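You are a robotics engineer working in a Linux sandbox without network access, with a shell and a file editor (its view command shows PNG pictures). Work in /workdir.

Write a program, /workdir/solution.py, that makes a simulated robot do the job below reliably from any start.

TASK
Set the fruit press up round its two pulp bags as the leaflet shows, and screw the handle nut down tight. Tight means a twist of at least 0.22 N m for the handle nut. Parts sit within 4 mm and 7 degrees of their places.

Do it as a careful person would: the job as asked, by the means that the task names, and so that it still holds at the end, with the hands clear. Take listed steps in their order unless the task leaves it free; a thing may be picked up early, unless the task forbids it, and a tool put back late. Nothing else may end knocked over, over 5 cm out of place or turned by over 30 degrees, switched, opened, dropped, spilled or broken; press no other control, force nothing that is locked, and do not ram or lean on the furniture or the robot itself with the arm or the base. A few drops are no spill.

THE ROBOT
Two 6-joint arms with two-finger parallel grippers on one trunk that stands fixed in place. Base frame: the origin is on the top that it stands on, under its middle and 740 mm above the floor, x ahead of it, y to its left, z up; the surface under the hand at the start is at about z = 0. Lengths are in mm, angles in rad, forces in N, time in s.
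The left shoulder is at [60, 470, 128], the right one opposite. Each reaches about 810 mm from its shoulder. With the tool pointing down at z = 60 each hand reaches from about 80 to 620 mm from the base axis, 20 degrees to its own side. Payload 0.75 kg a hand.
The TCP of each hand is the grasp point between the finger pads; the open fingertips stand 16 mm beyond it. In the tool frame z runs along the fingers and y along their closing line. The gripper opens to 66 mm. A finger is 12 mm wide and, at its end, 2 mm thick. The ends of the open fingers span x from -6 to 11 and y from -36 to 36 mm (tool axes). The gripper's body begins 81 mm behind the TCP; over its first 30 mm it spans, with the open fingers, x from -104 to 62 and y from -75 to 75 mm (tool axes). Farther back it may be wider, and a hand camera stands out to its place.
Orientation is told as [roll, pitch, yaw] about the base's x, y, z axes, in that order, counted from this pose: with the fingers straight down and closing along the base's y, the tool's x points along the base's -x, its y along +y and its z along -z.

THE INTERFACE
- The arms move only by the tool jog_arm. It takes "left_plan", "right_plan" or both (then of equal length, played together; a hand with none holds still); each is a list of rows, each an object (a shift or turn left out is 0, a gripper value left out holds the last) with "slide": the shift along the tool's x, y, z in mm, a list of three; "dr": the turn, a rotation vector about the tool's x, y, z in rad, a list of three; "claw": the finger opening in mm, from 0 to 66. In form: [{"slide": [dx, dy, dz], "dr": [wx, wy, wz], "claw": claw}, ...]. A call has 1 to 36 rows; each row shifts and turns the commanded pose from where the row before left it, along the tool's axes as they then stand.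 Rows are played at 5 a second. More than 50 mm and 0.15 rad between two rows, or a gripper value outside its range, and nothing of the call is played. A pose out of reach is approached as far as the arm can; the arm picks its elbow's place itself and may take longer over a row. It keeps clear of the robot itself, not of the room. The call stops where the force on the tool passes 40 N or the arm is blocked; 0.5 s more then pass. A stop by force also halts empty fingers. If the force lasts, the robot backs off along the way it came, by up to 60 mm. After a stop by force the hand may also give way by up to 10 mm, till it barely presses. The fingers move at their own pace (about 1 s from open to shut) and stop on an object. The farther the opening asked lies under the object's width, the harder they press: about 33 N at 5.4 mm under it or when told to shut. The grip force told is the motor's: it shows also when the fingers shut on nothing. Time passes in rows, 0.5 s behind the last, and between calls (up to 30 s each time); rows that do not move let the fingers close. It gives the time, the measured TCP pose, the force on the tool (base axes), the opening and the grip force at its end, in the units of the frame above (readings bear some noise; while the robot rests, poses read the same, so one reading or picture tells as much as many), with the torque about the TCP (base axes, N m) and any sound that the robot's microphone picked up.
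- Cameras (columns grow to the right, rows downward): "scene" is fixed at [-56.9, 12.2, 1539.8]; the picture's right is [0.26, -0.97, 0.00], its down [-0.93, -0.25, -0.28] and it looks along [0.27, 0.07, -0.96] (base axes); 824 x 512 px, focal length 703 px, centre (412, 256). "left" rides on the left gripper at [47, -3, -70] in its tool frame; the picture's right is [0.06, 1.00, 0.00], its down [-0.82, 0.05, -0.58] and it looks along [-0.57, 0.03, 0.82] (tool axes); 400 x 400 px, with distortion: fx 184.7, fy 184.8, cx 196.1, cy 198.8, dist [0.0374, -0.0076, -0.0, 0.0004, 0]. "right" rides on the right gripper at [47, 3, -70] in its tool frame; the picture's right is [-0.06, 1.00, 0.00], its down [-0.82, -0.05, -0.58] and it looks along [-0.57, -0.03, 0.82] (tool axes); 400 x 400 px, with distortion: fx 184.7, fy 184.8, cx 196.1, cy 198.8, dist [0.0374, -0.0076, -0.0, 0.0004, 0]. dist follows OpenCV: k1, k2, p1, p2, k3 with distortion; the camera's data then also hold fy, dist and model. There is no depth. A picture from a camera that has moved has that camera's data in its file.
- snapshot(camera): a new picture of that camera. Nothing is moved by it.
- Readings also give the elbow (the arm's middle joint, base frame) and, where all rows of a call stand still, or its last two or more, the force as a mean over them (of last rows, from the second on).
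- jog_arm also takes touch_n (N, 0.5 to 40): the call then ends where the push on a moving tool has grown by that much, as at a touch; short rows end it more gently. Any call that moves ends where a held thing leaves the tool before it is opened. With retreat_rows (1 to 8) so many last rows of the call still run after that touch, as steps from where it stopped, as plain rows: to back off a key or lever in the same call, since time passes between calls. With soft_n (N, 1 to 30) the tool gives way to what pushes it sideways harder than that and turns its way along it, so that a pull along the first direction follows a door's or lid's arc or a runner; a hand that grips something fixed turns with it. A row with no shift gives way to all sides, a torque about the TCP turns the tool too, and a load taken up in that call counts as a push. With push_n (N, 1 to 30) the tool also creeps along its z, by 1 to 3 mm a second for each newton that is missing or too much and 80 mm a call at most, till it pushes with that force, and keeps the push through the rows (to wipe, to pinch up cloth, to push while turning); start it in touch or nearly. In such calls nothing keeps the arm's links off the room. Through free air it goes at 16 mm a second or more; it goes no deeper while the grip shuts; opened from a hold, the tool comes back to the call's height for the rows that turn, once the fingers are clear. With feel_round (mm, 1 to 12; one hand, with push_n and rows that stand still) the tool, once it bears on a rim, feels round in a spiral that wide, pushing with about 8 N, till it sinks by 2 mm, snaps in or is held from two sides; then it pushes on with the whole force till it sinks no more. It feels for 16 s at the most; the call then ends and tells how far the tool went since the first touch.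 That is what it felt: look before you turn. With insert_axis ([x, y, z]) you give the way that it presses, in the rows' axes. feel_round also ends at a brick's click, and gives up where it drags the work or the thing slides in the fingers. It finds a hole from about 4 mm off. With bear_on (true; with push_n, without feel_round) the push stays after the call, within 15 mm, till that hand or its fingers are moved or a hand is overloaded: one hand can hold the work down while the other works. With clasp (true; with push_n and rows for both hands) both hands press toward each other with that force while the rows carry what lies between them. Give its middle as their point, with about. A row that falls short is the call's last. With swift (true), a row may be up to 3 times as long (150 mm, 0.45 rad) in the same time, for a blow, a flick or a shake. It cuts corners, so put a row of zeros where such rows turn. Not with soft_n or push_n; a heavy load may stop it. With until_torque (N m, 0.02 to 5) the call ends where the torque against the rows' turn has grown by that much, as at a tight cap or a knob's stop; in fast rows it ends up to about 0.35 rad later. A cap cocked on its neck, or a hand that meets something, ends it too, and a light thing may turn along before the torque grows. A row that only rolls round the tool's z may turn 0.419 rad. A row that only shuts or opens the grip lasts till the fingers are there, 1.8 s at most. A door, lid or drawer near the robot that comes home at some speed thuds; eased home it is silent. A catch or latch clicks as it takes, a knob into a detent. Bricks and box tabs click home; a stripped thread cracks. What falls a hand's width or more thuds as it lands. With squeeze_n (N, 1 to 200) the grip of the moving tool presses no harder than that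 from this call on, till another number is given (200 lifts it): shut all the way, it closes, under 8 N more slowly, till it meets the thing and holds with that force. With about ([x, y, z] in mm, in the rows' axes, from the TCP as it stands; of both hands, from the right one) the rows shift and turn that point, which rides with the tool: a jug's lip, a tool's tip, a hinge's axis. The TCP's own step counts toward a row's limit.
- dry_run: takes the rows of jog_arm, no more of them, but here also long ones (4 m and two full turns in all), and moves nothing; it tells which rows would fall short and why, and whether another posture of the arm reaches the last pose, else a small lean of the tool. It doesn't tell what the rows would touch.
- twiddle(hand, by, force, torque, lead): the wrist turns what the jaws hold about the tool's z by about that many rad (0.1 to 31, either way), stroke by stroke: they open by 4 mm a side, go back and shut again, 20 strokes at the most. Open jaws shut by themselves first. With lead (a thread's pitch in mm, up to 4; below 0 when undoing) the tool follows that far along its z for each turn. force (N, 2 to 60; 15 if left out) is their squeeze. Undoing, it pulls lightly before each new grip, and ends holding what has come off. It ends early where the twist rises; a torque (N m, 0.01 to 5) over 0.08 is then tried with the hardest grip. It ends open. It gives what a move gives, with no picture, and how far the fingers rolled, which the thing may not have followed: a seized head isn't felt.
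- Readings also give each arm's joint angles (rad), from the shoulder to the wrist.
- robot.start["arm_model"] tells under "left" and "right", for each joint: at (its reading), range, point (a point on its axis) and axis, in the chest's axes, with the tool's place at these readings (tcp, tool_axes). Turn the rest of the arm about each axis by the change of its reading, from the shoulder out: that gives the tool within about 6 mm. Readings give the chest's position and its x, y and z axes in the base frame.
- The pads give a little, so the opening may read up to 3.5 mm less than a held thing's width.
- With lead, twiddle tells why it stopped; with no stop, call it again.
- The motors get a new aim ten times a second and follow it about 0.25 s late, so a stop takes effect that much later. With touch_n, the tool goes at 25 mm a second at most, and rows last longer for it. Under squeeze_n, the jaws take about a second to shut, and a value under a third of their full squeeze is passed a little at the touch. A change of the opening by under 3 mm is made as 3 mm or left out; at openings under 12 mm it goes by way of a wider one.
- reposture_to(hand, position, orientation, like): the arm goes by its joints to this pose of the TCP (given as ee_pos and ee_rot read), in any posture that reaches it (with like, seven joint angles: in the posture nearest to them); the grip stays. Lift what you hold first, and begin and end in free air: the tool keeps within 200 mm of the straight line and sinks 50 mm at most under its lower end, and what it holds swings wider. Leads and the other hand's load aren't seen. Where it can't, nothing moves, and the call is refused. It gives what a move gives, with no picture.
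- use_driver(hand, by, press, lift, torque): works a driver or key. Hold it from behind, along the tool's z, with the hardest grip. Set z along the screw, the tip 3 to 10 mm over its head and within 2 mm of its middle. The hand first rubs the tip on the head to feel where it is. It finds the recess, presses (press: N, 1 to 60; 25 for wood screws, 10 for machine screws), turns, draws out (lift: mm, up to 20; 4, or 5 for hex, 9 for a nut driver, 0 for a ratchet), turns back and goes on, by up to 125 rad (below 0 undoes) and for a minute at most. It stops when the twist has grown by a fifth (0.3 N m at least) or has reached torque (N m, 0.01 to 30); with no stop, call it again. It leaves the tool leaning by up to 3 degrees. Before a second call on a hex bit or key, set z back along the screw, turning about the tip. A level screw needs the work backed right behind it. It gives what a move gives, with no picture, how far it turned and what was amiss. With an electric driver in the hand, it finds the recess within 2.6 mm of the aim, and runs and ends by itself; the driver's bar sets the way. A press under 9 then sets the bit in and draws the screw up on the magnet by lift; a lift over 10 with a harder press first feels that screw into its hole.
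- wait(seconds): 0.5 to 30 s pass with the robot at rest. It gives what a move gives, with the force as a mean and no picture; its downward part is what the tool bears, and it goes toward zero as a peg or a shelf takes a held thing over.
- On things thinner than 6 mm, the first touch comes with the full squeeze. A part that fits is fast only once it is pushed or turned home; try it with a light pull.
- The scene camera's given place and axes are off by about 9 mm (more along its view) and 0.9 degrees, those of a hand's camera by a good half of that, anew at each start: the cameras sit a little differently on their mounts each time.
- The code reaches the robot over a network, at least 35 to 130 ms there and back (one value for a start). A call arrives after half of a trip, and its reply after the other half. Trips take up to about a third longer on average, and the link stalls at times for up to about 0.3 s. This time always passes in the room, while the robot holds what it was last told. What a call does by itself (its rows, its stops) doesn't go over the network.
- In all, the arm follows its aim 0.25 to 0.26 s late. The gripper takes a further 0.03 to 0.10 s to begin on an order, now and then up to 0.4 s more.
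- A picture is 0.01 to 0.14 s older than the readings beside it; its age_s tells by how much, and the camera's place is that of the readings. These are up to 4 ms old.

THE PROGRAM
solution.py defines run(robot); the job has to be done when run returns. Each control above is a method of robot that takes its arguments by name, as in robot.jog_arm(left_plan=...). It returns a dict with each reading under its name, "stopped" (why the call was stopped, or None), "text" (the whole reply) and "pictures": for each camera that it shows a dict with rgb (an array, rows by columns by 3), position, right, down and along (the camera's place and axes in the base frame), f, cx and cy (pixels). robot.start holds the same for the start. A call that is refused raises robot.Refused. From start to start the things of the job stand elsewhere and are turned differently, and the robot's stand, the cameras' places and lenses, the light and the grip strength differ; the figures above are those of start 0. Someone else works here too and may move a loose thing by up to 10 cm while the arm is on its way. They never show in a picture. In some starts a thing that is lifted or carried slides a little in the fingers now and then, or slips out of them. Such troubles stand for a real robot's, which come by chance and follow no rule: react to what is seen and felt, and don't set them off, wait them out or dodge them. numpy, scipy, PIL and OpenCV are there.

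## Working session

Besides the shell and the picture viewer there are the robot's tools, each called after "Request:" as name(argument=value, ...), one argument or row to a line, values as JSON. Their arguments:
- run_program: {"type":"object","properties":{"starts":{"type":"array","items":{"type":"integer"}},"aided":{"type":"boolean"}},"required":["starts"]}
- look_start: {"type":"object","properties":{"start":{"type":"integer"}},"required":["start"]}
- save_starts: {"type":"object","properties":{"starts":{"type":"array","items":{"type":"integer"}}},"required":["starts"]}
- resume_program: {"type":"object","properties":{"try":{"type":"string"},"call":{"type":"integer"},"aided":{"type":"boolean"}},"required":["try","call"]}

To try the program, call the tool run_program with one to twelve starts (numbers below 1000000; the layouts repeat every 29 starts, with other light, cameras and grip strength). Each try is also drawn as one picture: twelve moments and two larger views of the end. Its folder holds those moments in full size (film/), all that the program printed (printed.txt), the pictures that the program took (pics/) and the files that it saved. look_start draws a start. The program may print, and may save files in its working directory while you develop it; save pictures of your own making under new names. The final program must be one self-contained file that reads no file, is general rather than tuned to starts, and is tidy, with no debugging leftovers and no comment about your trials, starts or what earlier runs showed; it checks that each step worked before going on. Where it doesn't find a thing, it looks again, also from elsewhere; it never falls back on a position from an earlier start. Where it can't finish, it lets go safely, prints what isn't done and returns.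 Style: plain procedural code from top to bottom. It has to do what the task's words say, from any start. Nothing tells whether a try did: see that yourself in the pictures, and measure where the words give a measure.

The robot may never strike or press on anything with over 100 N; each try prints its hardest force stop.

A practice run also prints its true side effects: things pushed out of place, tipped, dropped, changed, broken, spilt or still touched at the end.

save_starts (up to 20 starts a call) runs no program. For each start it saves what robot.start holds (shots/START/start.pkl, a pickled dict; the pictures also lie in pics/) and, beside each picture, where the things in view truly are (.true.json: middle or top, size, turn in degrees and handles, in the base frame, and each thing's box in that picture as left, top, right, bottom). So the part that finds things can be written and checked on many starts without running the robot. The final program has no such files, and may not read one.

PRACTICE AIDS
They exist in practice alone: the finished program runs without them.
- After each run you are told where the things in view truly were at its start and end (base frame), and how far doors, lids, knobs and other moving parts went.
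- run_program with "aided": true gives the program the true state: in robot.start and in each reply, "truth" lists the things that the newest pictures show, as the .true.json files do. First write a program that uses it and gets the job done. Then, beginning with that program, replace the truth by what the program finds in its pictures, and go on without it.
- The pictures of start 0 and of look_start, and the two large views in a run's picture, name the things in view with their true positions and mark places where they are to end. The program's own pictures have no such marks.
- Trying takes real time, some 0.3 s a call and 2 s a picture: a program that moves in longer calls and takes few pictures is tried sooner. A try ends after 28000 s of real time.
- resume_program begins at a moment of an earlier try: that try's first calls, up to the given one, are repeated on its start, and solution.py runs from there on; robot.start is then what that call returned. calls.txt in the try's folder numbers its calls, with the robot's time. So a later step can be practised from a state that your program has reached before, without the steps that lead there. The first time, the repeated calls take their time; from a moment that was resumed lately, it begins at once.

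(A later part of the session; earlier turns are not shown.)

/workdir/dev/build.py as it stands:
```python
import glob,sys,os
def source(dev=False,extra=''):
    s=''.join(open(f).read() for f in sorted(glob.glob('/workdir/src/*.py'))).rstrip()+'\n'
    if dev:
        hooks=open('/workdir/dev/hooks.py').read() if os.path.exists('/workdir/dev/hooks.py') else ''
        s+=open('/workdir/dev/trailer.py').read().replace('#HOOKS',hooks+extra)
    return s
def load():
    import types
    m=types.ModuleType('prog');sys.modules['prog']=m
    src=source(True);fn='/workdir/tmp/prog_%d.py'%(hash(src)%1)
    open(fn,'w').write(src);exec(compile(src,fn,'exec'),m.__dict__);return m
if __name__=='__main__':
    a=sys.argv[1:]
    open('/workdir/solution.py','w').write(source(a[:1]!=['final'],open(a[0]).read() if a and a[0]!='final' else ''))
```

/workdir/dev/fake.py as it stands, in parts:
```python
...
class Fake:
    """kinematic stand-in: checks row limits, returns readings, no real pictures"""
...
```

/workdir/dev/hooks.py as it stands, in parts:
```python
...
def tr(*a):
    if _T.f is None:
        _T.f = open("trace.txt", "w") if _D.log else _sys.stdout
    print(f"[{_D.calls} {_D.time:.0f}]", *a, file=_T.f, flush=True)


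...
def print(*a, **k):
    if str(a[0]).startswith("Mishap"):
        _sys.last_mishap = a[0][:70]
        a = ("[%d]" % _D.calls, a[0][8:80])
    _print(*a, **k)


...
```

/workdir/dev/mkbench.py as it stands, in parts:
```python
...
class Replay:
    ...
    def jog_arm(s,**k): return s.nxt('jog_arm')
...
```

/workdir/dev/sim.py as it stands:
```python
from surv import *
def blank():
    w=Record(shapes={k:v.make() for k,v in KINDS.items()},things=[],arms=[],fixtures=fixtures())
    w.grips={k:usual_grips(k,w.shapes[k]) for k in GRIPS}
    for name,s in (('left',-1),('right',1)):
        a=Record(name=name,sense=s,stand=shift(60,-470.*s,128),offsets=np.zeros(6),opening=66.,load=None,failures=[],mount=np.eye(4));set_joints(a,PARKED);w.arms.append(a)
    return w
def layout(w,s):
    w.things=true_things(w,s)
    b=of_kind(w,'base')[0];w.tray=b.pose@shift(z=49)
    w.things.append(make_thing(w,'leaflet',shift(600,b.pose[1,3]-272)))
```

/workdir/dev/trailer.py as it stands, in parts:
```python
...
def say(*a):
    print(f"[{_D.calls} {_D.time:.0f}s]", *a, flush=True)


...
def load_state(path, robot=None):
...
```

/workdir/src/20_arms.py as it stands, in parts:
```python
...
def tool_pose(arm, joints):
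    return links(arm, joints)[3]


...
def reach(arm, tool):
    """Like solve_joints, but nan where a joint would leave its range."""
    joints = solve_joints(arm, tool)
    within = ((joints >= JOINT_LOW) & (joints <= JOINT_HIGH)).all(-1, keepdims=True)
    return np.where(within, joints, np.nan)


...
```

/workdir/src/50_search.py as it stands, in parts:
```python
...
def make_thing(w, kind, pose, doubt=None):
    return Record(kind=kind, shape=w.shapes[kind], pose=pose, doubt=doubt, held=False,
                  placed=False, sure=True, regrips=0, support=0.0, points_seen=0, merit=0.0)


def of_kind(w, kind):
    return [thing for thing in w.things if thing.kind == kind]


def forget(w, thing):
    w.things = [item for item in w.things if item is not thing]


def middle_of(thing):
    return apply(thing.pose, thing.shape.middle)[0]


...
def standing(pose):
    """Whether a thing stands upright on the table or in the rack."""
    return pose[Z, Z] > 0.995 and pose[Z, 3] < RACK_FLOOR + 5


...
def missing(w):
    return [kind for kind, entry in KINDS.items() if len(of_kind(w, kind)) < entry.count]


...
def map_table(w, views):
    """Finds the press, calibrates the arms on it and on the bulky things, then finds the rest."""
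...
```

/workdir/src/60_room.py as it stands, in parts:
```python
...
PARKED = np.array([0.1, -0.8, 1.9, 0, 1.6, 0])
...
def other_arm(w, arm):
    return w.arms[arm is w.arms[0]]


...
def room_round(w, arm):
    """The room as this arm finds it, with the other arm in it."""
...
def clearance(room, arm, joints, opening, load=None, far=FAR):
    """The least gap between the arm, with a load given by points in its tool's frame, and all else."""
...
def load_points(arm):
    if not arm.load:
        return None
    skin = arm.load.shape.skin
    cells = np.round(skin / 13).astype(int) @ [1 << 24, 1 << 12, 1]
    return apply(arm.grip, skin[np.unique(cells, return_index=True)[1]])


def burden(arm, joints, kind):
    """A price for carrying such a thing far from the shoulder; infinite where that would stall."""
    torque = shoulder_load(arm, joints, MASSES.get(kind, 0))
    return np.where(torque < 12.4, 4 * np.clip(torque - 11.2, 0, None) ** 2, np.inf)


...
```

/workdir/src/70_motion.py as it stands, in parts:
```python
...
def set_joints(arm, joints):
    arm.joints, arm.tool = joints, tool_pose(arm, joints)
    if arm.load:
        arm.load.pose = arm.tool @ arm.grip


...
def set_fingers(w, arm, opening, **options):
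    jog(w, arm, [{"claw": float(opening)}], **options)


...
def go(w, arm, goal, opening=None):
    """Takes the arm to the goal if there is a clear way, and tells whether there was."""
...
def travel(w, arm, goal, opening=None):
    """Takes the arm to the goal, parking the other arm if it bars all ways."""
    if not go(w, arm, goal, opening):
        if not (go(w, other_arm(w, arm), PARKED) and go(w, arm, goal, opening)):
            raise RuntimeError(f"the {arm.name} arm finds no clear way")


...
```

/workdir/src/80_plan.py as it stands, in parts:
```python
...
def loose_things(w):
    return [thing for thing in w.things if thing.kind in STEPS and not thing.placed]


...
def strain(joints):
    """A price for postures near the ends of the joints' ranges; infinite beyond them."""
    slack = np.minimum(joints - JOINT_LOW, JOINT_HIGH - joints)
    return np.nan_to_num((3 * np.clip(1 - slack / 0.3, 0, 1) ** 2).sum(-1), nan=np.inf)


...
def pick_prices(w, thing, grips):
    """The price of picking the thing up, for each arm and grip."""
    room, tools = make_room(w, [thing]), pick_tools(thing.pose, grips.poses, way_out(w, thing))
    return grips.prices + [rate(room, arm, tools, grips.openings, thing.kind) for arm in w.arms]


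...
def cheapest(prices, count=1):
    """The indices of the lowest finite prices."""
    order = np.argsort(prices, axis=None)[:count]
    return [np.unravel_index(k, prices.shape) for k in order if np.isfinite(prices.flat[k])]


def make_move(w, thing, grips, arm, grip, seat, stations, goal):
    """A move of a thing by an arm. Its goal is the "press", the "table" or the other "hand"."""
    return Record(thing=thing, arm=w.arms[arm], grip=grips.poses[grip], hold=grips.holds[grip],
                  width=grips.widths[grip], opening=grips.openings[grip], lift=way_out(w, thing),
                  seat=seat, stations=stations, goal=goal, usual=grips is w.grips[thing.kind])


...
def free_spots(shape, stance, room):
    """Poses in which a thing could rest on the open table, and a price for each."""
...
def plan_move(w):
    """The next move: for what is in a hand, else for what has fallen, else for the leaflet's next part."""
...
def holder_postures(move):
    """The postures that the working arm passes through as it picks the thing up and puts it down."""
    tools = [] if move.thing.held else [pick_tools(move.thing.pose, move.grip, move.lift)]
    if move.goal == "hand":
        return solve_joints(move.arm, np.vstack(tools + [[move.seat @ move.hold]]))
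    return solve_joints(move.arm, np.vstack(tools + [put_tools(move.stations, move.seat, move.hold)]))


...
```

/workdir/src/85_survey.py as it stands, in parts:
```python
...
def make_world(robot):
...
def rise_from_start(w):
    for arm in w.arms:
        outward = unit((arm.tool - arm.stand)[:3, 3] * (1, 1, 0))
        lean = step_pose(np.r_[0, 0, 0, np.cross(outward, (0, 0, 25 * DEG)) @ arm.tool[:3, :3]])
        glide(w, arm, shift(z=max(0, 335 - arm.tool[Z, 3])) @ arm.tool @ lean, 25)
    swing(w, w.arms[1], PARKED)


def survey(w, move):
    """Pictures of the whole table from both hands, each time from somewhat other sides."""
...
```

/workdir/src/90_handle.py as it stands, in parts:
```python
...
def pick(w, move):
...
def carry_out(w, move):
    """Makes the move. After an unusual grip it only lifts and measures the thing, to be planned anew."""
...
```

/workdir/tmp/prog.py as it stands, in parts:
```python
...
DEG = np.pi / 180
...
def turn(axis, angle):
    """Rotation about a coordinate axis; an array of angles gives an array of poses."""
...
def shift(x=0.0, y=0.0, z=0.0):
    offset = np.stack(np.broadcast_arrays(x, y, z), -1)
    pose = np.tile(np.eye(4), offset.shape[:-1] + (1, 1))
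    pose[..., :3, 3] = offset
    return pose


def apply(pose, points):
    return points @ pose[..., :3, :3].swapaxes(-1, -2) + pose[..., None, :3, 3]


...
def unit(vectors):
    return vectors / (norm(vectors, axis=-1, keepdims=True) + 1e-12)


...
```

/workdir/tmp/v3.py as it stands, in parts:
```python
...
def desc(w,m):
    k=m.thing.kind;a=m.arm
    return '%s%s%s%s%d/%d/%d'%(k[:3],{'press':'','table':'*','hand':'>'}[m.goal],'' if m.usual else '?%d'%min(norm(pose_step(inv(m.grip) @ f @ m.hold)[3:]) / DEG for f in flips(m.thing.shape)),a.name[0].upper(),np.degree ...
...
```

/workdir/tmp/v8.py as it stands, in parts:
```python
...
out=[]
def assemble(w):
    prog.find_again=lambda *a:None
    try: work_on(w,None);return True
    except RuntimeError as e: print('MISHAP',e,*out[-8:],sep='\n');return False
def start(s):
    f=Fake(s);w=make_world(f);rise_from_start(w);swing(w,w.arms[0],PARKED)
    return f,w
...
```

```bash
cd /workdir && cat > tmp/a4.py <<'E'
import sys;sys.path.insert(0,'tmp')
from v8 import *
from v3 import desc
prog.tr=lambda *a:out.append(' '.join(map(str,a)))
import os,resource
def attach(w,s=0):
    f=Fake(s);w.robot=f
    for a in w.arms:
        a.load=None;set_joints(a,PARKED);f.M[a.name]=tool_pose(a.told,a.joints);f.mount[a.name]=a.told.mount
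    f.jog_arm();return f
if __name__=='__main__':
  for k in map(int,sys.argv[1:]):
    if not os.path.exists(f'bench/drop{k}.pkl'): continue
    w=load_state(f'bench/drop{k}.pkl');f=attach(w);t=w.things[-1];t0=time.time();o=[]
    if standing(t.pose): continue
    try:
      for i in range(6):
        if standing(t.pose) and not t.held or t.placed: break
        m=plan_move(w)
        if not m or m.thing is not t: o.append('NOPLAN');break
        o.append(desc(w,m));carry_out(w,m)
    except RuntimeError as e: o.append('MISHAP '+str(e))
    print(k,t.kind,'placed',sum(x.placed for x in w.things),'%.0fs'%(time.time()-t0),resource.getrusage(0).ru_maxrss//1024,*o,flush=True)
E
(timeout 500 python tmp/a4.py $(seq 0 17) > tmp/o_a.txt 2>&1 & timeout 500 python tmp/a4.py $(seq 18 35) > tmp/o_b.txt 2>&1; wait; cat tmp/o_a.txt tmp/o_b.txt | cut -c1-200)
```

```text
0 bag placed 0 3s 217 bag*?48R41/12/41 bag*?0R41/12/43
2 bag placed 0 3s 222 bag*?49L38/36/41 bag*?0L38/36/43
3 plate placed 0 2s 222 pla*?0L10/20/40 pla*?0L10/20/42
4 stave placed 0 2s 222 sta*?0L53/20/42 sta*?0L53/20/44
6 bag placed 0 3s 225 bag*?42R43/48/41 bag*?0R43/48/43
7 stave placed 0 4s 225 sta>?0L19/38/42 sta>?0L19/38/44 sta*?0R77/0/11
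10 stave placed 0 6s 322 sta>?12L17/84/42 sta>?0L17/84/44 sta*?0R82/10/11
13 nut placed 0 1s 322 nut*?0R12/12/35 nut*?0R12/12/37
15 nut placed 0 2s 322 nut*?0L4/12/35 nut*?0L4/12/37
16 block placed 0 5s 322 blo>?0R1/24/34 blo>?0R1/24/36 blo*?0L69/0/26
18 bag placed 0 2s 223 bag*?34R51/36/39 bag*?0R51/36/41
21 hoop placed 0 1s 223 hoo*?0L10/10/11 hoo*?0L10/10/13
22 nut placed 0 4s 223 nut>?0L16/76/34 nut>?0L16/76/36 nut*?0R53/50/37
24 stave placed 0 3s 223 sta*?0L18/72/42 sta*?0L18/72/44
26 hoop placed 0 2s 223 hoo*?0R53/30/11 hoo*?0R53/30/13
27 bag placed 0 6s 223 bag*?42R45/24/41 bag*?0R45/24/43
30 nut placed 0 5s 223 nut>?0L28/36/10 nut>?0L28/36/12 nut*?0R59/0/37
31 bag placed 0 2s 223 bag*?35R46/48/41 bag*?0R46/48/43
33 block placed 0 7s 223 blo>?0L1/87/34 blo>?0L1/87/36 blo*?0R70/10/26
34 bag placed 0 1s 223 bag*?0R29/12/41 bag*?0R29/12/43
```

```bash
cd /workdir && cat tmp/x2.py; cat runs/018_start1/printed.txt | cut -c1-150 | head -20
```

```text
def run(robot):
    w = make_world(robot)
    rise_from_start(w)
    map_table(w, survey(w, swing))
    w.tray = of_kind(w, "base")[0].pose @ shift(z=49)
    seed = int(abs(robot.start["left_ee_pos"][0]) * 10 + abs(robot.start["right_ee_pos"][1]) * 10)
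    rng = np.random.default_rng(seed)
    kinds = ["floor", "bag", "stave", "board", "block", "nut", "plate", "bag", "board", "hoop", "washer"]
    kinds = [kinds[k] for k in rng.permutation(len(kinds))[:6]]
    for n, kind in enumerate(kinds):
        try:
            w.move = None
            things = [t for t in of_kind(w, kind)]
            if not things: continue
            picks = np.array([pick_prices(w, t) + w.grips[kind].prices for t in things])
            c = cheapest(picks)
            if not c: continue
            i, a, g = c[0]
            seat = free_places(w, kind)[0][0]
            move = make_move(w, things[i], a, g, seat, True)
            arm, thing = move.arm, move.thing
            travel(w, other_arm(w, arm), PARKED)
            travel(w, arm, holder_postures(move)[0], move.opening)
            pick(w, move)
            room = room_round(w, arm)
            mode = rng.choice(["flip", "side", "press", "heap"], p=[.35, .3, .15, .2])
            if kind == "stave": mode = rng.choice(["press", "heap"])
            spots = free_spots(thing.shape, np.eye(4), room)[0][::18, :3, 3]
            goal = None
            for trial in range(3000):
                p = spots[rng.integers(len(spots))].copy()
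                if mode == "press": p = w.tray[:3, 3] + [*(70 * unit(rng.normal(size=2))), 40]
                if mode == "heap":
                    o = [t for t in w.things if t.kind in ("rack", "board", "block", "plate", "hoop", "floor") and t is not thing]
                    p = middle_of(o[rng.integers(len(o))]) + [*rng.normal(size=2) * 25, 10]
                ang = {"flip": 180, "side": 90}.get(mode, rng.uniform(0, 60)) + rng.normal() * (10 + trial / 100)
                R = turn(Z, rng.uniform(0, 7)) @ turn(X, ang * DEG) @ turn(Z, rng.uniform(0, 7)) @ shift(*-thing.shape.middle)
                pose = shift(p[0], p[1], p[2] + rng.uniform(15, 60 + trial / 20) - apply(R, thing.shape.skin)[:, Z].min()) @ R
                q = reach(arm, pose @ inv(arm.grip))
                if np.isfinite(q).all() and strain(q) + burden(arm, q, kind) < 2 and clearance(room, arm, q, arm.opening, load_points(arm)) > 14:
                    goal = q
                    break
            if goal is None:
                say("no drop pose", kind, mode); goal = arm.joints
            travel(w, arm, goal)
            arm.load = None
            w.things = [t for t in w.things if t is not thing]
            set_fingers(w, arm, 66)
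            spot = middle_of(thing)
            glide(w, arm, arm.tool @ shift(z=-40), 14)
            w.fixtures = np.vstack([w.fixtures] + [circle(r, z, 30, spot[:2]) for r in (30, 70) for z in (10, 40, 70)])
            points = np.vstack([circle(radius, 25, 12, spot[:2]) for radius in (30, 70, 110)])
            c0 = _D.calls
            views = look_round(w, points, 165, w.things)
            w.case = (kind, mode, spot, c0, _D.calls)
            save_state(w, "drop%d" % n)
            say("CASE", kind, mode, spot.round(), len(views))
        except RuntimeError as e:
            say("mishap", e)
            for arm in w.arms:
                if arm.load:
                    arm.load = None; set_fingers(w, arm, 66)
[53 126s] map 22 cpu 38 
[81 237s] CASE bag flip [ 455. -300.  147.] 7
[106 300s] CASE nut heap [133. -62.  72.] 7
[131 361s] CASE bag flip [153. 175. 231.] 7
[156 422s] CASE plate press [364.  95. 171.] 7
[181 480s] CASE stave press [363.  29. 175.] 7
[209 555s] CASE board flip [ 506. -127.  186.] 7
[209 555s] END cpu 49 MB 275
```

```bash
cd /workdir
cat > tmp/x3.py <<'E'

class _Done(Exception):
    pass


def plan_fetch(w):
    if all(standing(t.pose) for t in loose_things(w)) and not missing(w):
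        raise _Done


def plan_standing(w, t):
    return None


_work = work_on


def work_on(w, spot):
    if w.first:
        w.first = False
        raise RuntimeError("dropped")
    return _work(w, spot)


def run(robot):
    w = make_world(robot)
    rise_from_start(w)
    map_table(w, survey(w, swing))
    seed = int(abs(robot.start["left_ee_pos"][0]) * 10 + abs(robot.start["right_ee_pos"][1]) * 10)
    rng = np.random.default_rng(seed)
    kinds = ["bag", rng.choice(["nut", "nut", "block"]), "stave", rng.choice(["bag", "board", "plate", "hoop", "washer", "floor"])]
    for n, kind in enumerate(kinds):
        kind = str(kind)
        things = [t for t in of_kind(w, kind) if not t.placed]
        usual = w.grips[kind]
        c = things and cheapest(np.array([pick_prices(w, t, usual) for t in things]))
        if not c: continue
        i, a, g = c[0]
        move = w.move = make_move(w, things[i], usual, a, g, things[i].pose, None, "hand")
        arm, thing = move.arm, move.thing
        try:
            travel(w, other_arm(w, arm), PARKED)
            travel(w, arm, holder_postures(move)[0], move.opening)
            pick(w, move)
            room = room_round(w, arm)
            mode = rng.choice(["flip", "side", "press", "heap"], p=[.3, .5, .1, .1])
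            if kind == "stave": mode = rng.choice(["press", "side", "side"])
            spots = free_spots(thing.shape, np.eye(4), room)[0][::18, :3, 3]
            spots = spots[(abs(spots[:, 1]) < 300) & (spots[:, 0] < 520)]
            goal = arm.joints
            for trial in range(3000):
                p = spots[rng.integers(len(spots))].copy()
                if mode == "press": p = w.tray[:3, 3] + [*(70 * unit(rng.normal(size=2))), 40]
                if mode == "heap":
                    o = [t for t in w.things if t.kind in ("board", "block", "plate", "hoop", "floor") and t is not thing]
                    p = middle_of(o[rng.integers(len(o))]) + [*rng.normal(size=2) * 25, 10]
                ang = {"flip": 180, "side": 90}.get(mode, rng.uniform(0, 60)) + rng.normal() * (10 + trial / 100)
                R = turn(Z, rng.uniform(0, 7)) @ turn(X, ang * DEG) @ turn(Z, rng.uniform(0, 7)) @ shift(*-thing.shape.middle)
                pose = shift(p[0], p[1], p[2] + rng.uniform(5, 30 + trial / 20) - apply(R, thing.shape.skin)[:, Z].min()) @ R
                q = reach(arm, pose @ inv(arm.grip))
                if np.isfinite(q).all() and strain(q) + burden(arm, q, kind) < 2 and clearance(room, arm, q, arm.opening, load_points(arm)) > 14:
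                    goal = q
                    break
            travel(w, arm, goal)
            arm.load = None
            forget(w, thing)
            set_fingers(w, arm, 66)
            say("DROP", kind, mode, middle_of(thing).round())
            tr("######## DROP", kind, mode)
        except RuntimeError as e:
            say("early mishap", e)
        w.first = True
        try:
            assemble(w)
            say("GAVE UP", kind)
            return
        except _Done:
            say("RESCUED", kind)
E
python dev/build.py tmp/x3.py && cat > tmp/a5.py <<'E'
import sys;sys.path.insert(0,'dev')
import build
o=build.source;build.source=lambda dev=False,extra='':o(dev,open('tmp/x3.py').read())
sys.path.insert(0,'tmp')
from v8 import *
s=4;fs=[x for x in glob.glob('runs/*/state_01_floor*') if int(x.split('/')[1].split('start')[1])%29==s]
def mt(w,v):
    w.things=[make_thing(w,x.kind,x.pose) for x in load_state(sorted(fs)[-1]).things];w.tray=w.things[0].pose@shift(z=49);go(w,w.arms[1],PARKED)
prog.map_table=mt
fg=prog.forget
def forget2(w,t):
    t.held=False;t.pose=shift(z=-apply(t.pose,t.shape.skin)[:,2].min())@t.pose
prog.forget=forget2;prog.find_again=lambda *a:None
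prog.run(Fake(s),False)
E
timeout 300 python tmp/a5.py 2>&1 | tail -n 20 | cut -c1-200
```

```text
[62 152s] DROP bag side [205.  50.  65.]
[62] dropped.
[64] the right arm finds no clear way.
[82 192s] RESCUED bag
[90 215s] DROP nut flip [ 180. -225.   60.]
[90] dropped.
[107 248s] RESCUED nut
[115 270s] DROP stave press [329. -33.  55.]
[115] dropped.
[132 299s] RESCUED stave
[142 331s] DROP plate flip [ 280. -225.   54.]
[142] dropped.
[174 412s] RESCUED plate
[174 412s] END cpu 14 MB 221
```

Request:
run_program(
  starts=[8,10,11,12,13,22,2,5],
)

```text
start 8: the program ran to its end; ended at 981 s after 393 calls; force stops 0; side effects: none; picture: runs/019_start8/film.png
truly, at the start (base frame, mm): press base middle [395.0, 100.0, 124.0], turned -90.0 degrees; cage floor middle [222.0, 325.0, 12.0], turned 1.0 degrees; oak stave middle [536.0, 603.0, 60.0], turned 118.0 degrees; oak stave middle [650.0, 493.0, 60.0], turned -141.0 degrees; oak stave middle [715.0, 288.0, 60.0], turned -142.0 degrees; oak stave middle [360.0, 399.0, 60.0], turned -155.0 degrees; oak stave middle [750.0, 209.0, 60.0], turned 56.0 degrees; oak stave middle [656.0, 123.0, 60.0], turned 97.0 degrees; oak stave middle [635.0, 214.0, 60.0], turned 2.0 degrees; oak stave middle [558.0, 126.0, 60.0], turned -95.0 degrees; cage hoop middle [340.0, 559.0, 9.0], turned 69.0 degrees; pulp bag middle [520.0, -90.0, 46.0], turned 60.0 degrees; half-moon board middle [155.0, -131.0, 20.0], turned 75.0 degrees; press block middle [342.0, -270.0, 17.0], turned 156.0 degrees; pulp bag middle [544.0, -275.0, 46.0], turned 59.0 degrees; half-moon board middle [439.0, -307.0, 20.0], turned -104.0 degrees
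truly, at the end (base frame, mm): press base middle [405.0, 95.0, 124.0], turned -93.0 degrees; cage floor middle [221.0, 325.0, 12.0], turned 1.0 degrees; oak stave middle [412.0, 314.0, 7.0], turned 157.0 degrees; oak stave middle [650.0, 493.0, 60.0], turned -141.0 degrees; oak stave middle [715.0, 288.0, 60.0], turned -142.0 degrees; oak stave middle [360.0, 399.0, 60.0], turned -155.0 degrees; oak stave middle [750.0, 209.0, 60.0], turned 56.0 degrees; oak stave middle [656.0, 123.0, 60.0], turned 97.0 degrees; oak stave middle [635.0, 214.0, 60.0], turned 2.0 degrees; oak stave middle [558.0, 126.0, 60.0], turned -95.0 degrees; cage hoop middle [340.0, 559.0, 9.0], turned 69.0 degrees; pulp bag middle [520.0, -90.0, 46.0], turned 60.0 degrees; half-moon board middle [155.0, -131.0, 20.0], turned 75.0 degrees; press block middle [342.0, -270.0, 17.0], turned 156.0 degrees; pulp bag middle [231.0, -2.0, 46.0], turned 91.0 degrees; half-moon board middle [450.0, -403.0, 20.0], turned 10.0 degrees
[53 126s] map 22 cpu 41 ho 0.38
[61 173s] DROP bag press [337.  73. 164.]
[61] dropped.
[99] the grip on a bag missed.
[163 427s] RESCUED bag
[173 444s] DROP nut side [130. 125.  93.]
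[173] dropped.
[244 604s] RESCUED nut
[254 635s] DROP stave side [229. 175.  60.]
[254] dropped.
[317 785s] RESCUED stave
[327 809s] DROP board press [428.  36. 171.]
[327] dropped.
[393 981s] RESCUED board
[393 981s] END cpu 104 MB 317

start 10: the program ran to its end; ended at 889 s after 326 calls; force stops 0; side effects: none; picture: runs/019_start10/film.png
truly, at the start (base frame, mm): press base middle [423.0, 82.0, 124.0], turned -91.0 degrees; cage floor middle [325.0, 325.0, 12.0], turned -90.0 degrees; oak stave middle [507.0, 534.0, 68.0], turned -58.0 degrees; oak stave middle [670.0, 391.0, 60.0], turned 62.0 degrees; oak stave middle [659.0, 320.0, 60.0], turned 151.0 degrees; oak stave middle [209.0, 306.0, 60.0], turned 139.0 degrees; oak stave middle [437.0, 346.0, 60.0], turned -87.0 degrees; oak stave middle [625.0, 135.0, 60.0], turned 71.0 degrees; oak stave middle [657.0, 263.0, 60.0], turned 91.0 degrees; oak stave middle [604.0, 602.0, 60.0], turned -65.0 degrees; cage hoop middle [298.0, 569.0, 9.0], turned -163.0 degrees; pulp bag middle [548.0, -114.0, 46.0], turned -113.0 degrees; half-moon board middle [389.0, -112.0, 20.0], turned 157.0 degrees; press block middle [217.0, -4.0, 17.0], turned 163.0 degrees; pulp bag middle [526.0, -275.0, 46.0], turned -95.0 degrees; half-moon board middle [374.0, -391.0, 20.0], turned -51.0 degrees
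truly, at the end (base frame, mm): press base middle [423.0, 82.0, 124.0], turned -91.0 degrees; cage floor middle [322.0, 327.0, 12.0], turned -90.0 degrees; oak stave middle [157.0, -274.0, 60.0], turned 11.0 degrees; oak stave middle [670.0, 391.0, 60.0], turned 62.0 degrees; oak stave middle [659.0, 320.0, 60.0], turned 151.0 degrees; oak stave middle [209.0, 306.0, 60.0], turned 139.0 degrees; oak stave middle [437.0, 346.0, 60.0], turned -87.0 degrees; oak stave middle [625.0, 135.0, 60.0], turned 71.0 degrees; oak stave middle [657.0, 263.0, 60.0], turned 91.0 degrees; oak stave middle [604.0, 602.0, 60.0], turned -65.0 degrees; cage hoop middle [298.0, 569.0, 9.0], turned -163.0 degrees; pulp bag middle [548.0, -114.0, 46.0], turned -113.0 degrees; half-moon board middle [389.0, -112.0, 20.0], turned 157.0 degrees; press block middle [217.0, -4.0, 17.0], turned 163.0 degrees; pulp bag middle [126.0, 147.0, 46.0], turned 170.0 degrees; half-moon board middle [374.0, -391.0, 20.0], turned -51.0 degrees
[53 127s] map 22 cpu 41 wa 0.36
[63 183s] DROP bag flip [228. 125. 176.]
[63] dropped.
[102] the grip on a bag missed.
[166 444s] RESCUED bag
[175 467s] DROP nut side [ 230. -224.   80.]
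[175] dropped.
[209 570s] RESCUED nut
[218 596s] DROP stave side [280. 198.  85.]
[218] dropped.
[284 760s] RESCUED stave
[293 781s] DROP floor side [325. 327.  46.]
[293] dropped.
[326 889s] RESCUED floor
[326 889s] END cpu 92 MB 265

start 11: the program ran to its end; ended at 1269 s after 438 calls; force stops 0; side effects: none; picture: runs/019_start11/film.png
truly, at the start (base frame, mm): press base middle [337.0, 37.0, 124.0], turned -89.0 degrees; cage floor middle [304.0, 263.0, 12.0], turned -86.0 degrees; oak stave middle [138.0, 250.0, 60.0], turned -54.0 degrees; oak stave middle [568.0, 164.0, 60.0], turned -16.0 degrees; oak stave middle [171.0, 308.0, 60.0], turned 28.0 degrees; oak stave middle [634.0, 316.0, 60.0], turned 66.0 degrees; oak stave middle [576.0, 444.0, 60.0], turned 135.0 degrees; oak stave middle [447.0, 592.0, 60.0], turned -36.0 degrees; oak stave middle [603.0, 526.0, 60.0], turned -96.0 degrees; oak stave middle [474.0, 180.0, 60.0], turned 174.0 degrees; cage hoop middle [252.0, 486.0, 9.0], turned -131.0 degrees; pulp bag middle [492.0, -145.0, 46.0], turned -141.0 degrees; half-moon board middle [349.0, -158.0, 20.0], turned -78.0 degrees; press block middle [135.0, -51.0, 17.0], turned -174.0 degrees; pulp bag middle [71.0, -187.0, 46.0], turned 81.0 degrees; half-moon board middle [439.0, -305.0, 20.0], turned 110.0 degrees
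truly, at the end (base frame, mm): press base middle [337.0, 37.0, 124.0], turned -89.0 degrees; cage floor middle [304.0, 263.0, 12.0], turned -86.0 degrees; oak stave middle [138.0, 250.0, 60.0], turned -54.0 degrees; oak stave middle [568.0, 164.0, 60.0], turned -16.0 degrees; oak stave middle [171.0, 308.0, 60.0], turned 28.0 degrees; oak stave middle [634.0, 316.0, 60.0], turned 66.0 degrees; oak stave middle [576.0, 444.0, 60.0], turned 135.0 degrees; oak stave middle [447.0, 592.0, 60.0], turned -36.0 degrees; oak stave middle [603.0, 526.0, 60.0], turned -96.0 degrees; oak stave middle [474.0, 180.0, 60.0], turned 174.0 degrees; cage hoop middle [252.0, 486.0, 9.0], turned -131.0 degrees; pulp bag middle [492.0, -145.0, 46.0], turned -141.0 degrees; half-moon board middle [349.0, -158.0, 20.0], turned -78.0 degrees; press block middle [135.0, -51.0, 17.0], turned -174.0 degrees; pulp bag middle [89.0, -164.0, 21.0], turned 61.0 degrees; half-moon board middle [439.0, -305.0, 20.0], turned 110.0 degrees
[53 126s] map 22 cpu 39 
[62 176s] DROP bag side [ 133. -225.   75.]
[62] dropped.
[107] the grip on a bag missed.
[150] the grip on a bag missed.
[190] the grip on a bag missed.
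[234] the grip on a bag missed.
[275] a bag slipped out of the right hand.
[315] the grip on a bag missed.
[355] the grip on a bag missed.
[397] the grip on a bag missed.
[438] a bag slipped out of the right hand.
[438 1268s] GAVE UP bag
[438 1268s] END cpu 105 MB 288

start 12: the program ran to its end; ended at 1249 s after 422 calls; force stops 0; side effects: none; picture: runs/019_start12/film.png
truly, at the start (base frame, mm): press base middle [395.0, 100.0, 124.0], turned -90.0 degrees; cage floor middle [269.0, 350.0, 12.0], turned 6.0 degrees; oak stave middle [661.0, 261.0, 60.0], turned -32.0 degrees; oak stave middle [578.0, 215.0, 60.0], turned -124.0 degrees; oak stave middle [398.0, 363.0, 60.0], turned -77.0 degrees; oak stave middle [400.0, 564.0, 60.0], turned 160.0 degrees; oak stave middle [656.0, 501.0, 60.0], turned -35.0 degrees; oak stave middle [447.0, 630.0, 60.0], turned -89.0 degrees; oak stave middle [577.0, 104.0, 60.0], turned -118.0 degrees; oak stave middle [636.0, 210.0, 60.0], turned 3.0 degrees; cage hoop middle [264.0, 591.0, 9.0], turned 80.0 degrees; pulp bag middle [453.0, -400.0, 46.0], turned -55.0 degrees; half-moon board middle [390.0, -120.0, 20.0], turned 88.0 degrees; press block middle [351.0, -263.0, 17.0], turned -79.0 degrees; pulp bag middle [546.0, -257.0, 46.0], turned 4.0 degrees; half-moon board middle [445.0, -260.0, 20.0], turned -90.0 degrees
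truly, at the end (base frame, mm): press base middle [395.0, 100.0, 124.0], turned -90.0 degrees; cage floor middle [269.0, 350.0, 12.0], turned 6.0 degrees; oak stave middle [661.0, 261.0, 60.0], turned -32.0 degrees; oak stave middle [578.0, 215.0, 60.0], turned -124.0 degrees; oak stave middle [398.0, 363.0, 60.0], turned -77.0 degrees; oak stave middle [400.0, 564.0, 60.0], turned 160.0 degrees; oak stave middle [656.0, 501.0, 60.0], turned -35.0 degrees; oak stave middle [447.0, 630.0, 60.0], turned -89.0 degrees; oak stave middle [577.0, 104.0, 60.0], turned -118.0 degrees; oak stave middle [636.0, 210.0, 60.0], turned 3.0 degrees; cage hoop middle [264.0, 591.0, 9.0], turned 80.0 degrees; pulp bag middle [453.0, -400.0, 46.0], turned -55.0 degrees; half-moon board middle [390.0, -120.0, 20.0], turned 88.0 degrees; press block middle [351.0, -263.0, 17.0], turned -79.0 degrees; pulp bag middle [127.0, -168.0, 20.0], turned -150.0 degrees; half-moon board middle [445.0, -260.0, 20.0], turned -90.0 degrees
[53 126s] map 22 cpu 41 
[61 177s] DROP bag side [ 131. -127.   81.]
[61] dropped.
[100] the grip on a bag missed.
[138] a bag slipped out of the right hand.
[180] the grip on a bag missed.
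[220] the grip on a bag missed.
[260] a bag slipped out of the right hand.
[302] a bag slipped out of the right hand.
[343] the grip on a bag missed.
[383] a bag slipped out of the right hand.
[422] a bag slipped out of the right hand.
[422 1249s] GAVE UP bag
[422 1249s] END cpu 114 MB 265

start 13: the program ran to its end; ended at 1798 s after 588 calls; force stops 0; side effects: none; picture: runs/019_start13/film.png
truly, at the start (base frame, mm): press base middle [395.0, 100.0, 124.0], turned -90.0 degrees; cage floor middle [287.0, 329.0, 12.0], turned -89.0 degrees; oak stave middle [649.0, 423.0, 60.0], turned 68.0 degrees; oak stave middle [511.0, 469.0, 68.0], turned -110.0 degrees; oak stave middle [593.0, 160.0, 60.0], turned 60.0 degrees; oak stave middle [412.0, 424.0, 60.0], turned -174.0 degrees; oak stave middle [583.0, 409.0, 60.0], turned 46.0 degrees; oak stave middle [662.0, 257.0, 60.0], turned 12.0 degrees; oak stave middle [387.0, 592.0, 60.0], turned -128.0 degrees; oak stave middle [657.0, 529.0, 60.0], turned 62.0 degrees; cage hoop middle [245.0, 547.0, 9.0], turned 117.0 degrees; pulp bag middle [476.0, -97.0, 46.0], turned 102.0 degrees; half-moon board middle [248.0, -102.0, 20.0], turned 129.0 degrees; press block middle [203.0, 171.0, 17.0], turned -85.0 degrees; pulp bag middle [518.0, -217.0, 46.0], turned -172.0 degrees; half-moon board middle [542.0, -396.0, 20.0], turned -77.0 degrees
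truly, at the end (base frame, mm): press base middle [395.0, 100.0, 124.0], turned -90.0 degrees; cage floor middle [287.0, 329.0, 12.0], turned -89.0 degrees; oak stave middle [649.0, 423.0, 60.0], turned 68.0 degrees; oak stave middle [511.0, 469.0, 68.0], turned -110.0 degrees; oak stave middle [593.0, 160.0, 60.0], turned 60.0 degrees; oak stave middle [412.0, 424.0, 60.0], turned -174.0 degrees; oak stave middle [583.0, 409.0, 60.0], turned 46.0 degrees; oak stave middle [662.0, 257.0, 60.0], turned 12.0 degrees; oak stave middle [387.0, 592.0, 60.0], turned -128.0 degrees; oak stave middle [657.0, 529.0, 60.0], turned 62.0 degrees; cage hoop middle [245.0, 547.0, 9.0], turned 117.0 degrees; pulp bag middle [476.0, -92.0, 46.0], turned 102.0 degrees; half-moon board middle [248.0, -102.0, 20.0], turned 129.0 degrees; press block middle [203.0, 171.0, 17.0], turned -85.0 degrees; pulp bag middle [492.0, -203.0, 22.0], turned -149.0 degrees; half-moon board middle [542.0, -396.0, 20.0], turned -77.0 degrees
[53 126s] map 22 cpu 41 st 0.40 st 0.27
[63 179s] DROP bag flip [ 453. -225.  205.]
[63] dropped.
[107] the grip on a bag missed.
[150] the grip on a bag missed.
[193] the grip on a bag missed.
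[235] the right arm was stopped in row 1 (right hand): the held thing left the
[282] a bag slipped out of the right hand.
[437] a bag slipped out of the right hand.
[484] a bag slipped out of the right hand.
[543] the grip on a bag missed.
[588] a bag slipped out of the right hand.
[588 1798s] GAVE UP bag
[588 1798s] END cpu 171 MB 286

start 22: the program ran to its end; ended at 1767 s after 588 calls; force stops 0; side effects: none; picture: runs/019_start22/film.png
truly, at the start (base frame, mm): press base middle [395.0, 100.0, 124.0], turned -90.0 degrees; cage floor middle [355.0, 314.0, 12.0], turned -94.0 degrees; oak stave middle [208.0, 366.0, 60.0], turned -116.0 degrees; oak stave middle [537.0, 465.0, 68.0], turned 58.0 degrees; oak stave middle [587.0, 179.0, 60.0], turned -4.0 degrees; oak stave middle [650.0, 172.0, 60.0], turned -95.0 degrees; oak stave middle [607.0, 389.0, 60.0], turned 30.0 degrees; oak stave middle [436.0, 634.0, 60.0], turned -37.0 degrees; oak stave middle [635.0, 460.0, 60.0], turned -125.0 degrees; oak stave middle [433.0, 557.0, 60.0], turned 130.0 degrees; cage hoop middle [265.0, 544.0, 9.0], turned 80.0 degrees; pulp bag middle [538.0, -159.0, 46.0], turned 76.0 degrees; half-moon board middle [128.0, -50.0, 20.0], turned 139.0 degrees; press block middle [582.0, 33.0, 17.0], turned 20.0 degrees; pulp bag middle [545.0, -300.0, 46.0], turned -95.0 degrees; half-moon board middle [315.0, -112.0, 20.0], turned 11.0 degrees
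truly, at the end (base frame, mm): press base middle [395.0, 100.0, 124.0], turned -90.0 degrees; cage floor middle [355.0, 314.0, 12.0], turned -94.0 degrees; oak stave middle [159.0, 273.0, 60.0], turned 90.0 degrees; oak stave middle [537.0, 465.0, 68.0], turned 58.0 degrees; oak stave middle [587.0, 179.0, 60.0], turned -4.0 degrees; oak stave middle [650.0, 172.0, 60.0], turned -95.0 degrees; oak stave middle [607.0, 389.0, 60.0], turned 30.0 degrees; oak stave middle [436.0, 634.0, 60.0], turned -37.0 degrees; oak stave middle [635.0, 460.0, 60.0], turned -125.0 degrees; oak stave middle [433.0, 557.0, 60.0], turned 130.0 degrees; cage hoop middle [265.0, 544.0, 9.0], turned 80.0 degrees; pulp bag middle [538.0, -159.0, 46.0], turned 76.0 degrees; half-moon board middle [128.0, -50.0, 20.0], turned 139.0 degrees; press block middle [582.0, 33.0, 17.0], turned 20.0 degrees; pulp bag middle [491.0, -398.0, 46.0], turned -169.0 degrees; half-moon board middle [459.0, -147.0, 20.0], turned 114.0 degrees
[53 128s] map 21 cpu 43 ba 0.35 ho 0.30
[62 184s] DROP bag side [255. -26. 100.]
[62] dropped.
[215] the grip on a bag missed.
[255] the grip on a bag missed.
[299] the left arm met something on its way.
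[303] the left arm met something on its way.
[306] the left arm met something on its way.
[310] the left arm met something on its way.
[343 1047s] RESCUED bag
[351 1066s] DROP block flip [ 429. -225.  139.]
[351] dropped.
[383 1172s] RESCUED block
[394 1204s] DROP stave side [ 180. -149.   72.]
[394] dropped.
[440] the right arm met something on its way.
[444] the right arm met something on its way.
[487 1451s] RESCUED stave
[497 1480s] DROP board side [328. -99.  87.]
[497] dropped.
[588 1767s] RESCUED board
[588 1767s] END cpu 180 MB 280

start 2: the program ran to its end; ended at 1364 s after 471 calls; force stops 0; side effects: none; picture: runs/019_start2/film.png
truly, at the start (base frame, mm): press base middle [369.0, 54.0, 124.0], turned -94.0 degrees; cage floor middle [269.0, 281.0, 12.0], turned -91.0 degrees; oak stave middle [627.0, 388.0, 60.0], turned -133.0 degrees; oak stave middle [494.0, 380.0, 68.0], turned -90.0 degrees; oak stave middle [575.0, 332.0, 60.0], turned 0.0 degrees; oak stave middle [551.0, 144.0, 60.0], turned -127.0 degrees; oak stave middle [380.0, 224.0, 60.0], turned -101.0 degrees; oak stave middle [630.0, 151.0, 60.0], turned 100.0 degrees; oak stave middle [557.0, 32.0, 60.0], turned 77.0 degrees; oak stave middle [427.0, 563.0, 60.0], turned -94.0 degrees; cage hoop middle [304.0, 519.0, 9.0], turned 99.0 degrees; pulp bag middle [460.0, -197.0, 46.0], turned 16.0 degrees; half-moon board middle [305.0, -160.0, 20.0], turned -50.0 degrees; press block middle [101.0, -145.0, 17.0], turned 139.0 degrees; pulp bag middle [485.0, -326.0, 46.0], turned 74.0 degrees; half-moon board middle [319.0, -468.0, 20.0], turned 105.0 degrees
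truly, at the end (base frame, mm): press base middle [369.0, 55.0, 124.0], turned -94.0 degrees; cage floor middle [269.0, 281.0, 12.0], turned -91.0 degrees; oak stave middle [627.0, 388.0, 60.0], turned -133.0 degrees; oak stave middle [494.0, 380.0, 68.0], turned -90.0 degrees; oak stave middle [575.0, 332.0, 60.0], turned 0.0 degrees; oak stave middle [551.0, 144.0, 60.0], turned -127.0 degrees; oak stave middle [380.0, 224.0, 60.0], turned -101.0 degrees; oak stave middle [630.0, 151.0, 60.0], turned 100.0 degrees; oak stave middle [557.0, 32.0, 60.0], turned 77.0 degrees; oak stave middle [427.0, 563.0, 60.0], turned -94.0 degrees; cage hoop middle [304.0, 519.0, 9.0], turned 99.0 degrees; pulp bag middle [460.0, -197.0, 46.0], turned 16.0 degrees; half-moon board middle [314.0, -187.0, 20.0], turned -22.0 degrees; press block middle [101.0, -145.0, 17.0], turned 139.0 degrees; pulp bag middle [256.0, -42.0, 21.0], turned -145.0 degrees; half-moon board middle [319.0, -468.0, 20.0], turned 105.0 degrees
[53 125s] map 22 cpu 41 
[65 181s] DROP bag flip [207. -75. 115.]
[65] dropped.
[121] the grip on a bag missed.
[161] the right arm was stopped in row 1 (right hand): the held thing left the
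[204] the right arm was stopped in row 1 (right hand): the held thing left the
[249] the grip on a bag missed.
[293] a bag slipped out of the left hand.
[349] a bag slipped out of the right hand.
[389] the grip on a bag missed.
[430] the grip on a bag missed.
[471] the grip on a bag missed.
[471 1364s] GAVE UP bag
[471 1364s] END cpu 125 MB 284

start 5: the program ran to its end; ended at 755 s after 261 calls; force stops 0; side effects: none; picture: runs/019_start5/film.png
truly, at the start (base frame, mm): press base middle [394.0, 109.0, 124.0], turned -88.0 degrees; cage floor middle [351.0, 326.0, 12.0], turned -88.0 degrees; oak stave middle [611.0, 356.0, 60.0], turned -48.0 degrees; oak stave middle [668.0, 520.0, 60.0], turned -157.0 degrees; oak stave middle [451.0, 632.0, 60.0], turned -150.0 degrees; oak stave middle [633.0, 189.0, 60.0], turned -150.0 degrees; oak stave middle [617.0, 412.0, 60.0], turned 121.0 degrees; oak stave middle [585.0, 232.0, 60.0], turned -87.0 degrees; oak stave middle [633.0, 281.0, 60.0], turned -113.0 degrees; oak stave middle [635.0, 144.0, 60.0], turned -5.0 degrees; cage hoop middle [288.0, 587.0, 9.0], turned 178.0 degrees; pulp bag middle [483.0, -57.0, 46.0], turned 9.0 degrees; half-moon board middle [120.0, -150.0, 20.0], turned 84.0 degrees; press block middle [315.0, -153.0, 17.0], turned 63.0 degrees; pulp bag middle [571.0, -243.0, 46.0], turned -96.0 degrees; half-moon board middle [387.0, -263.0, 20.0], turned -103.0 degrees
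truly, at the end (base frame, mm): press base middle [394.0, 109.0, 124.0], turned -88.0 degrees; cage floor middle [351.0, 326.0, 12.0], turned -88.0 degrees; oak stave middle [611.0, 356.0, 60.0], turned -48.0 degrees; oak stave middle [668.0, 520.0, 60.0], turned -157.0 degrees; oak stave middle [176.0, 250.0, 60.0], turned -109.0 degrees; oak stave middle [633.0, 189.0, 60.0], turned -150.0 degrees; oak stave middle [617.0, 412.0, 60.0], turned 121.0 degrees; oak stave middle [585.0, 232.0, 60.0], turned -87.0 degrees; oak stave middle [633.0, 281.0, 60.0], turned -113.0 degrees; oak stave middle [635.0, 144.0, 60.0], turned -5.0 degrees; cage hoop middle [288.0, 587.0, 9.0], turned 178.0 degrees; pulp bag middle [483.0, -57.0, 46.0], turned 9.0 degrees; half-moon board middle [120.0, -150.0, 20.0], turned 84.0 degrees; press block middle [315.0, -153.0, 17.0], turned 63.0 degrees; pulp bag middle [567.0, -247.0, 46.0], turned -95.0 degrees; half-moon board middle [137.0, -19.0, 20.0], turned -67.0 degrees
[53 131s] map 22 cpu 40 
[59 172s] early mishap a bag slipped out of the right hand
[59] dropped.
[91 274s] RESCUED bag
[93 280s] early mishap a nut is no longer as it was
[93] dropped.
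[128 392s] RESCUED nut
[138 417s] DROP stave press [351.  60. 174.]
[138] dropped.
[200 570s] RESCUED stave
[212 606s] DROP board side [205. -25.  98.]
[212] dropped.
[261 754s] RESCUED board
[261 754s] END cpu 78 MB 269
```

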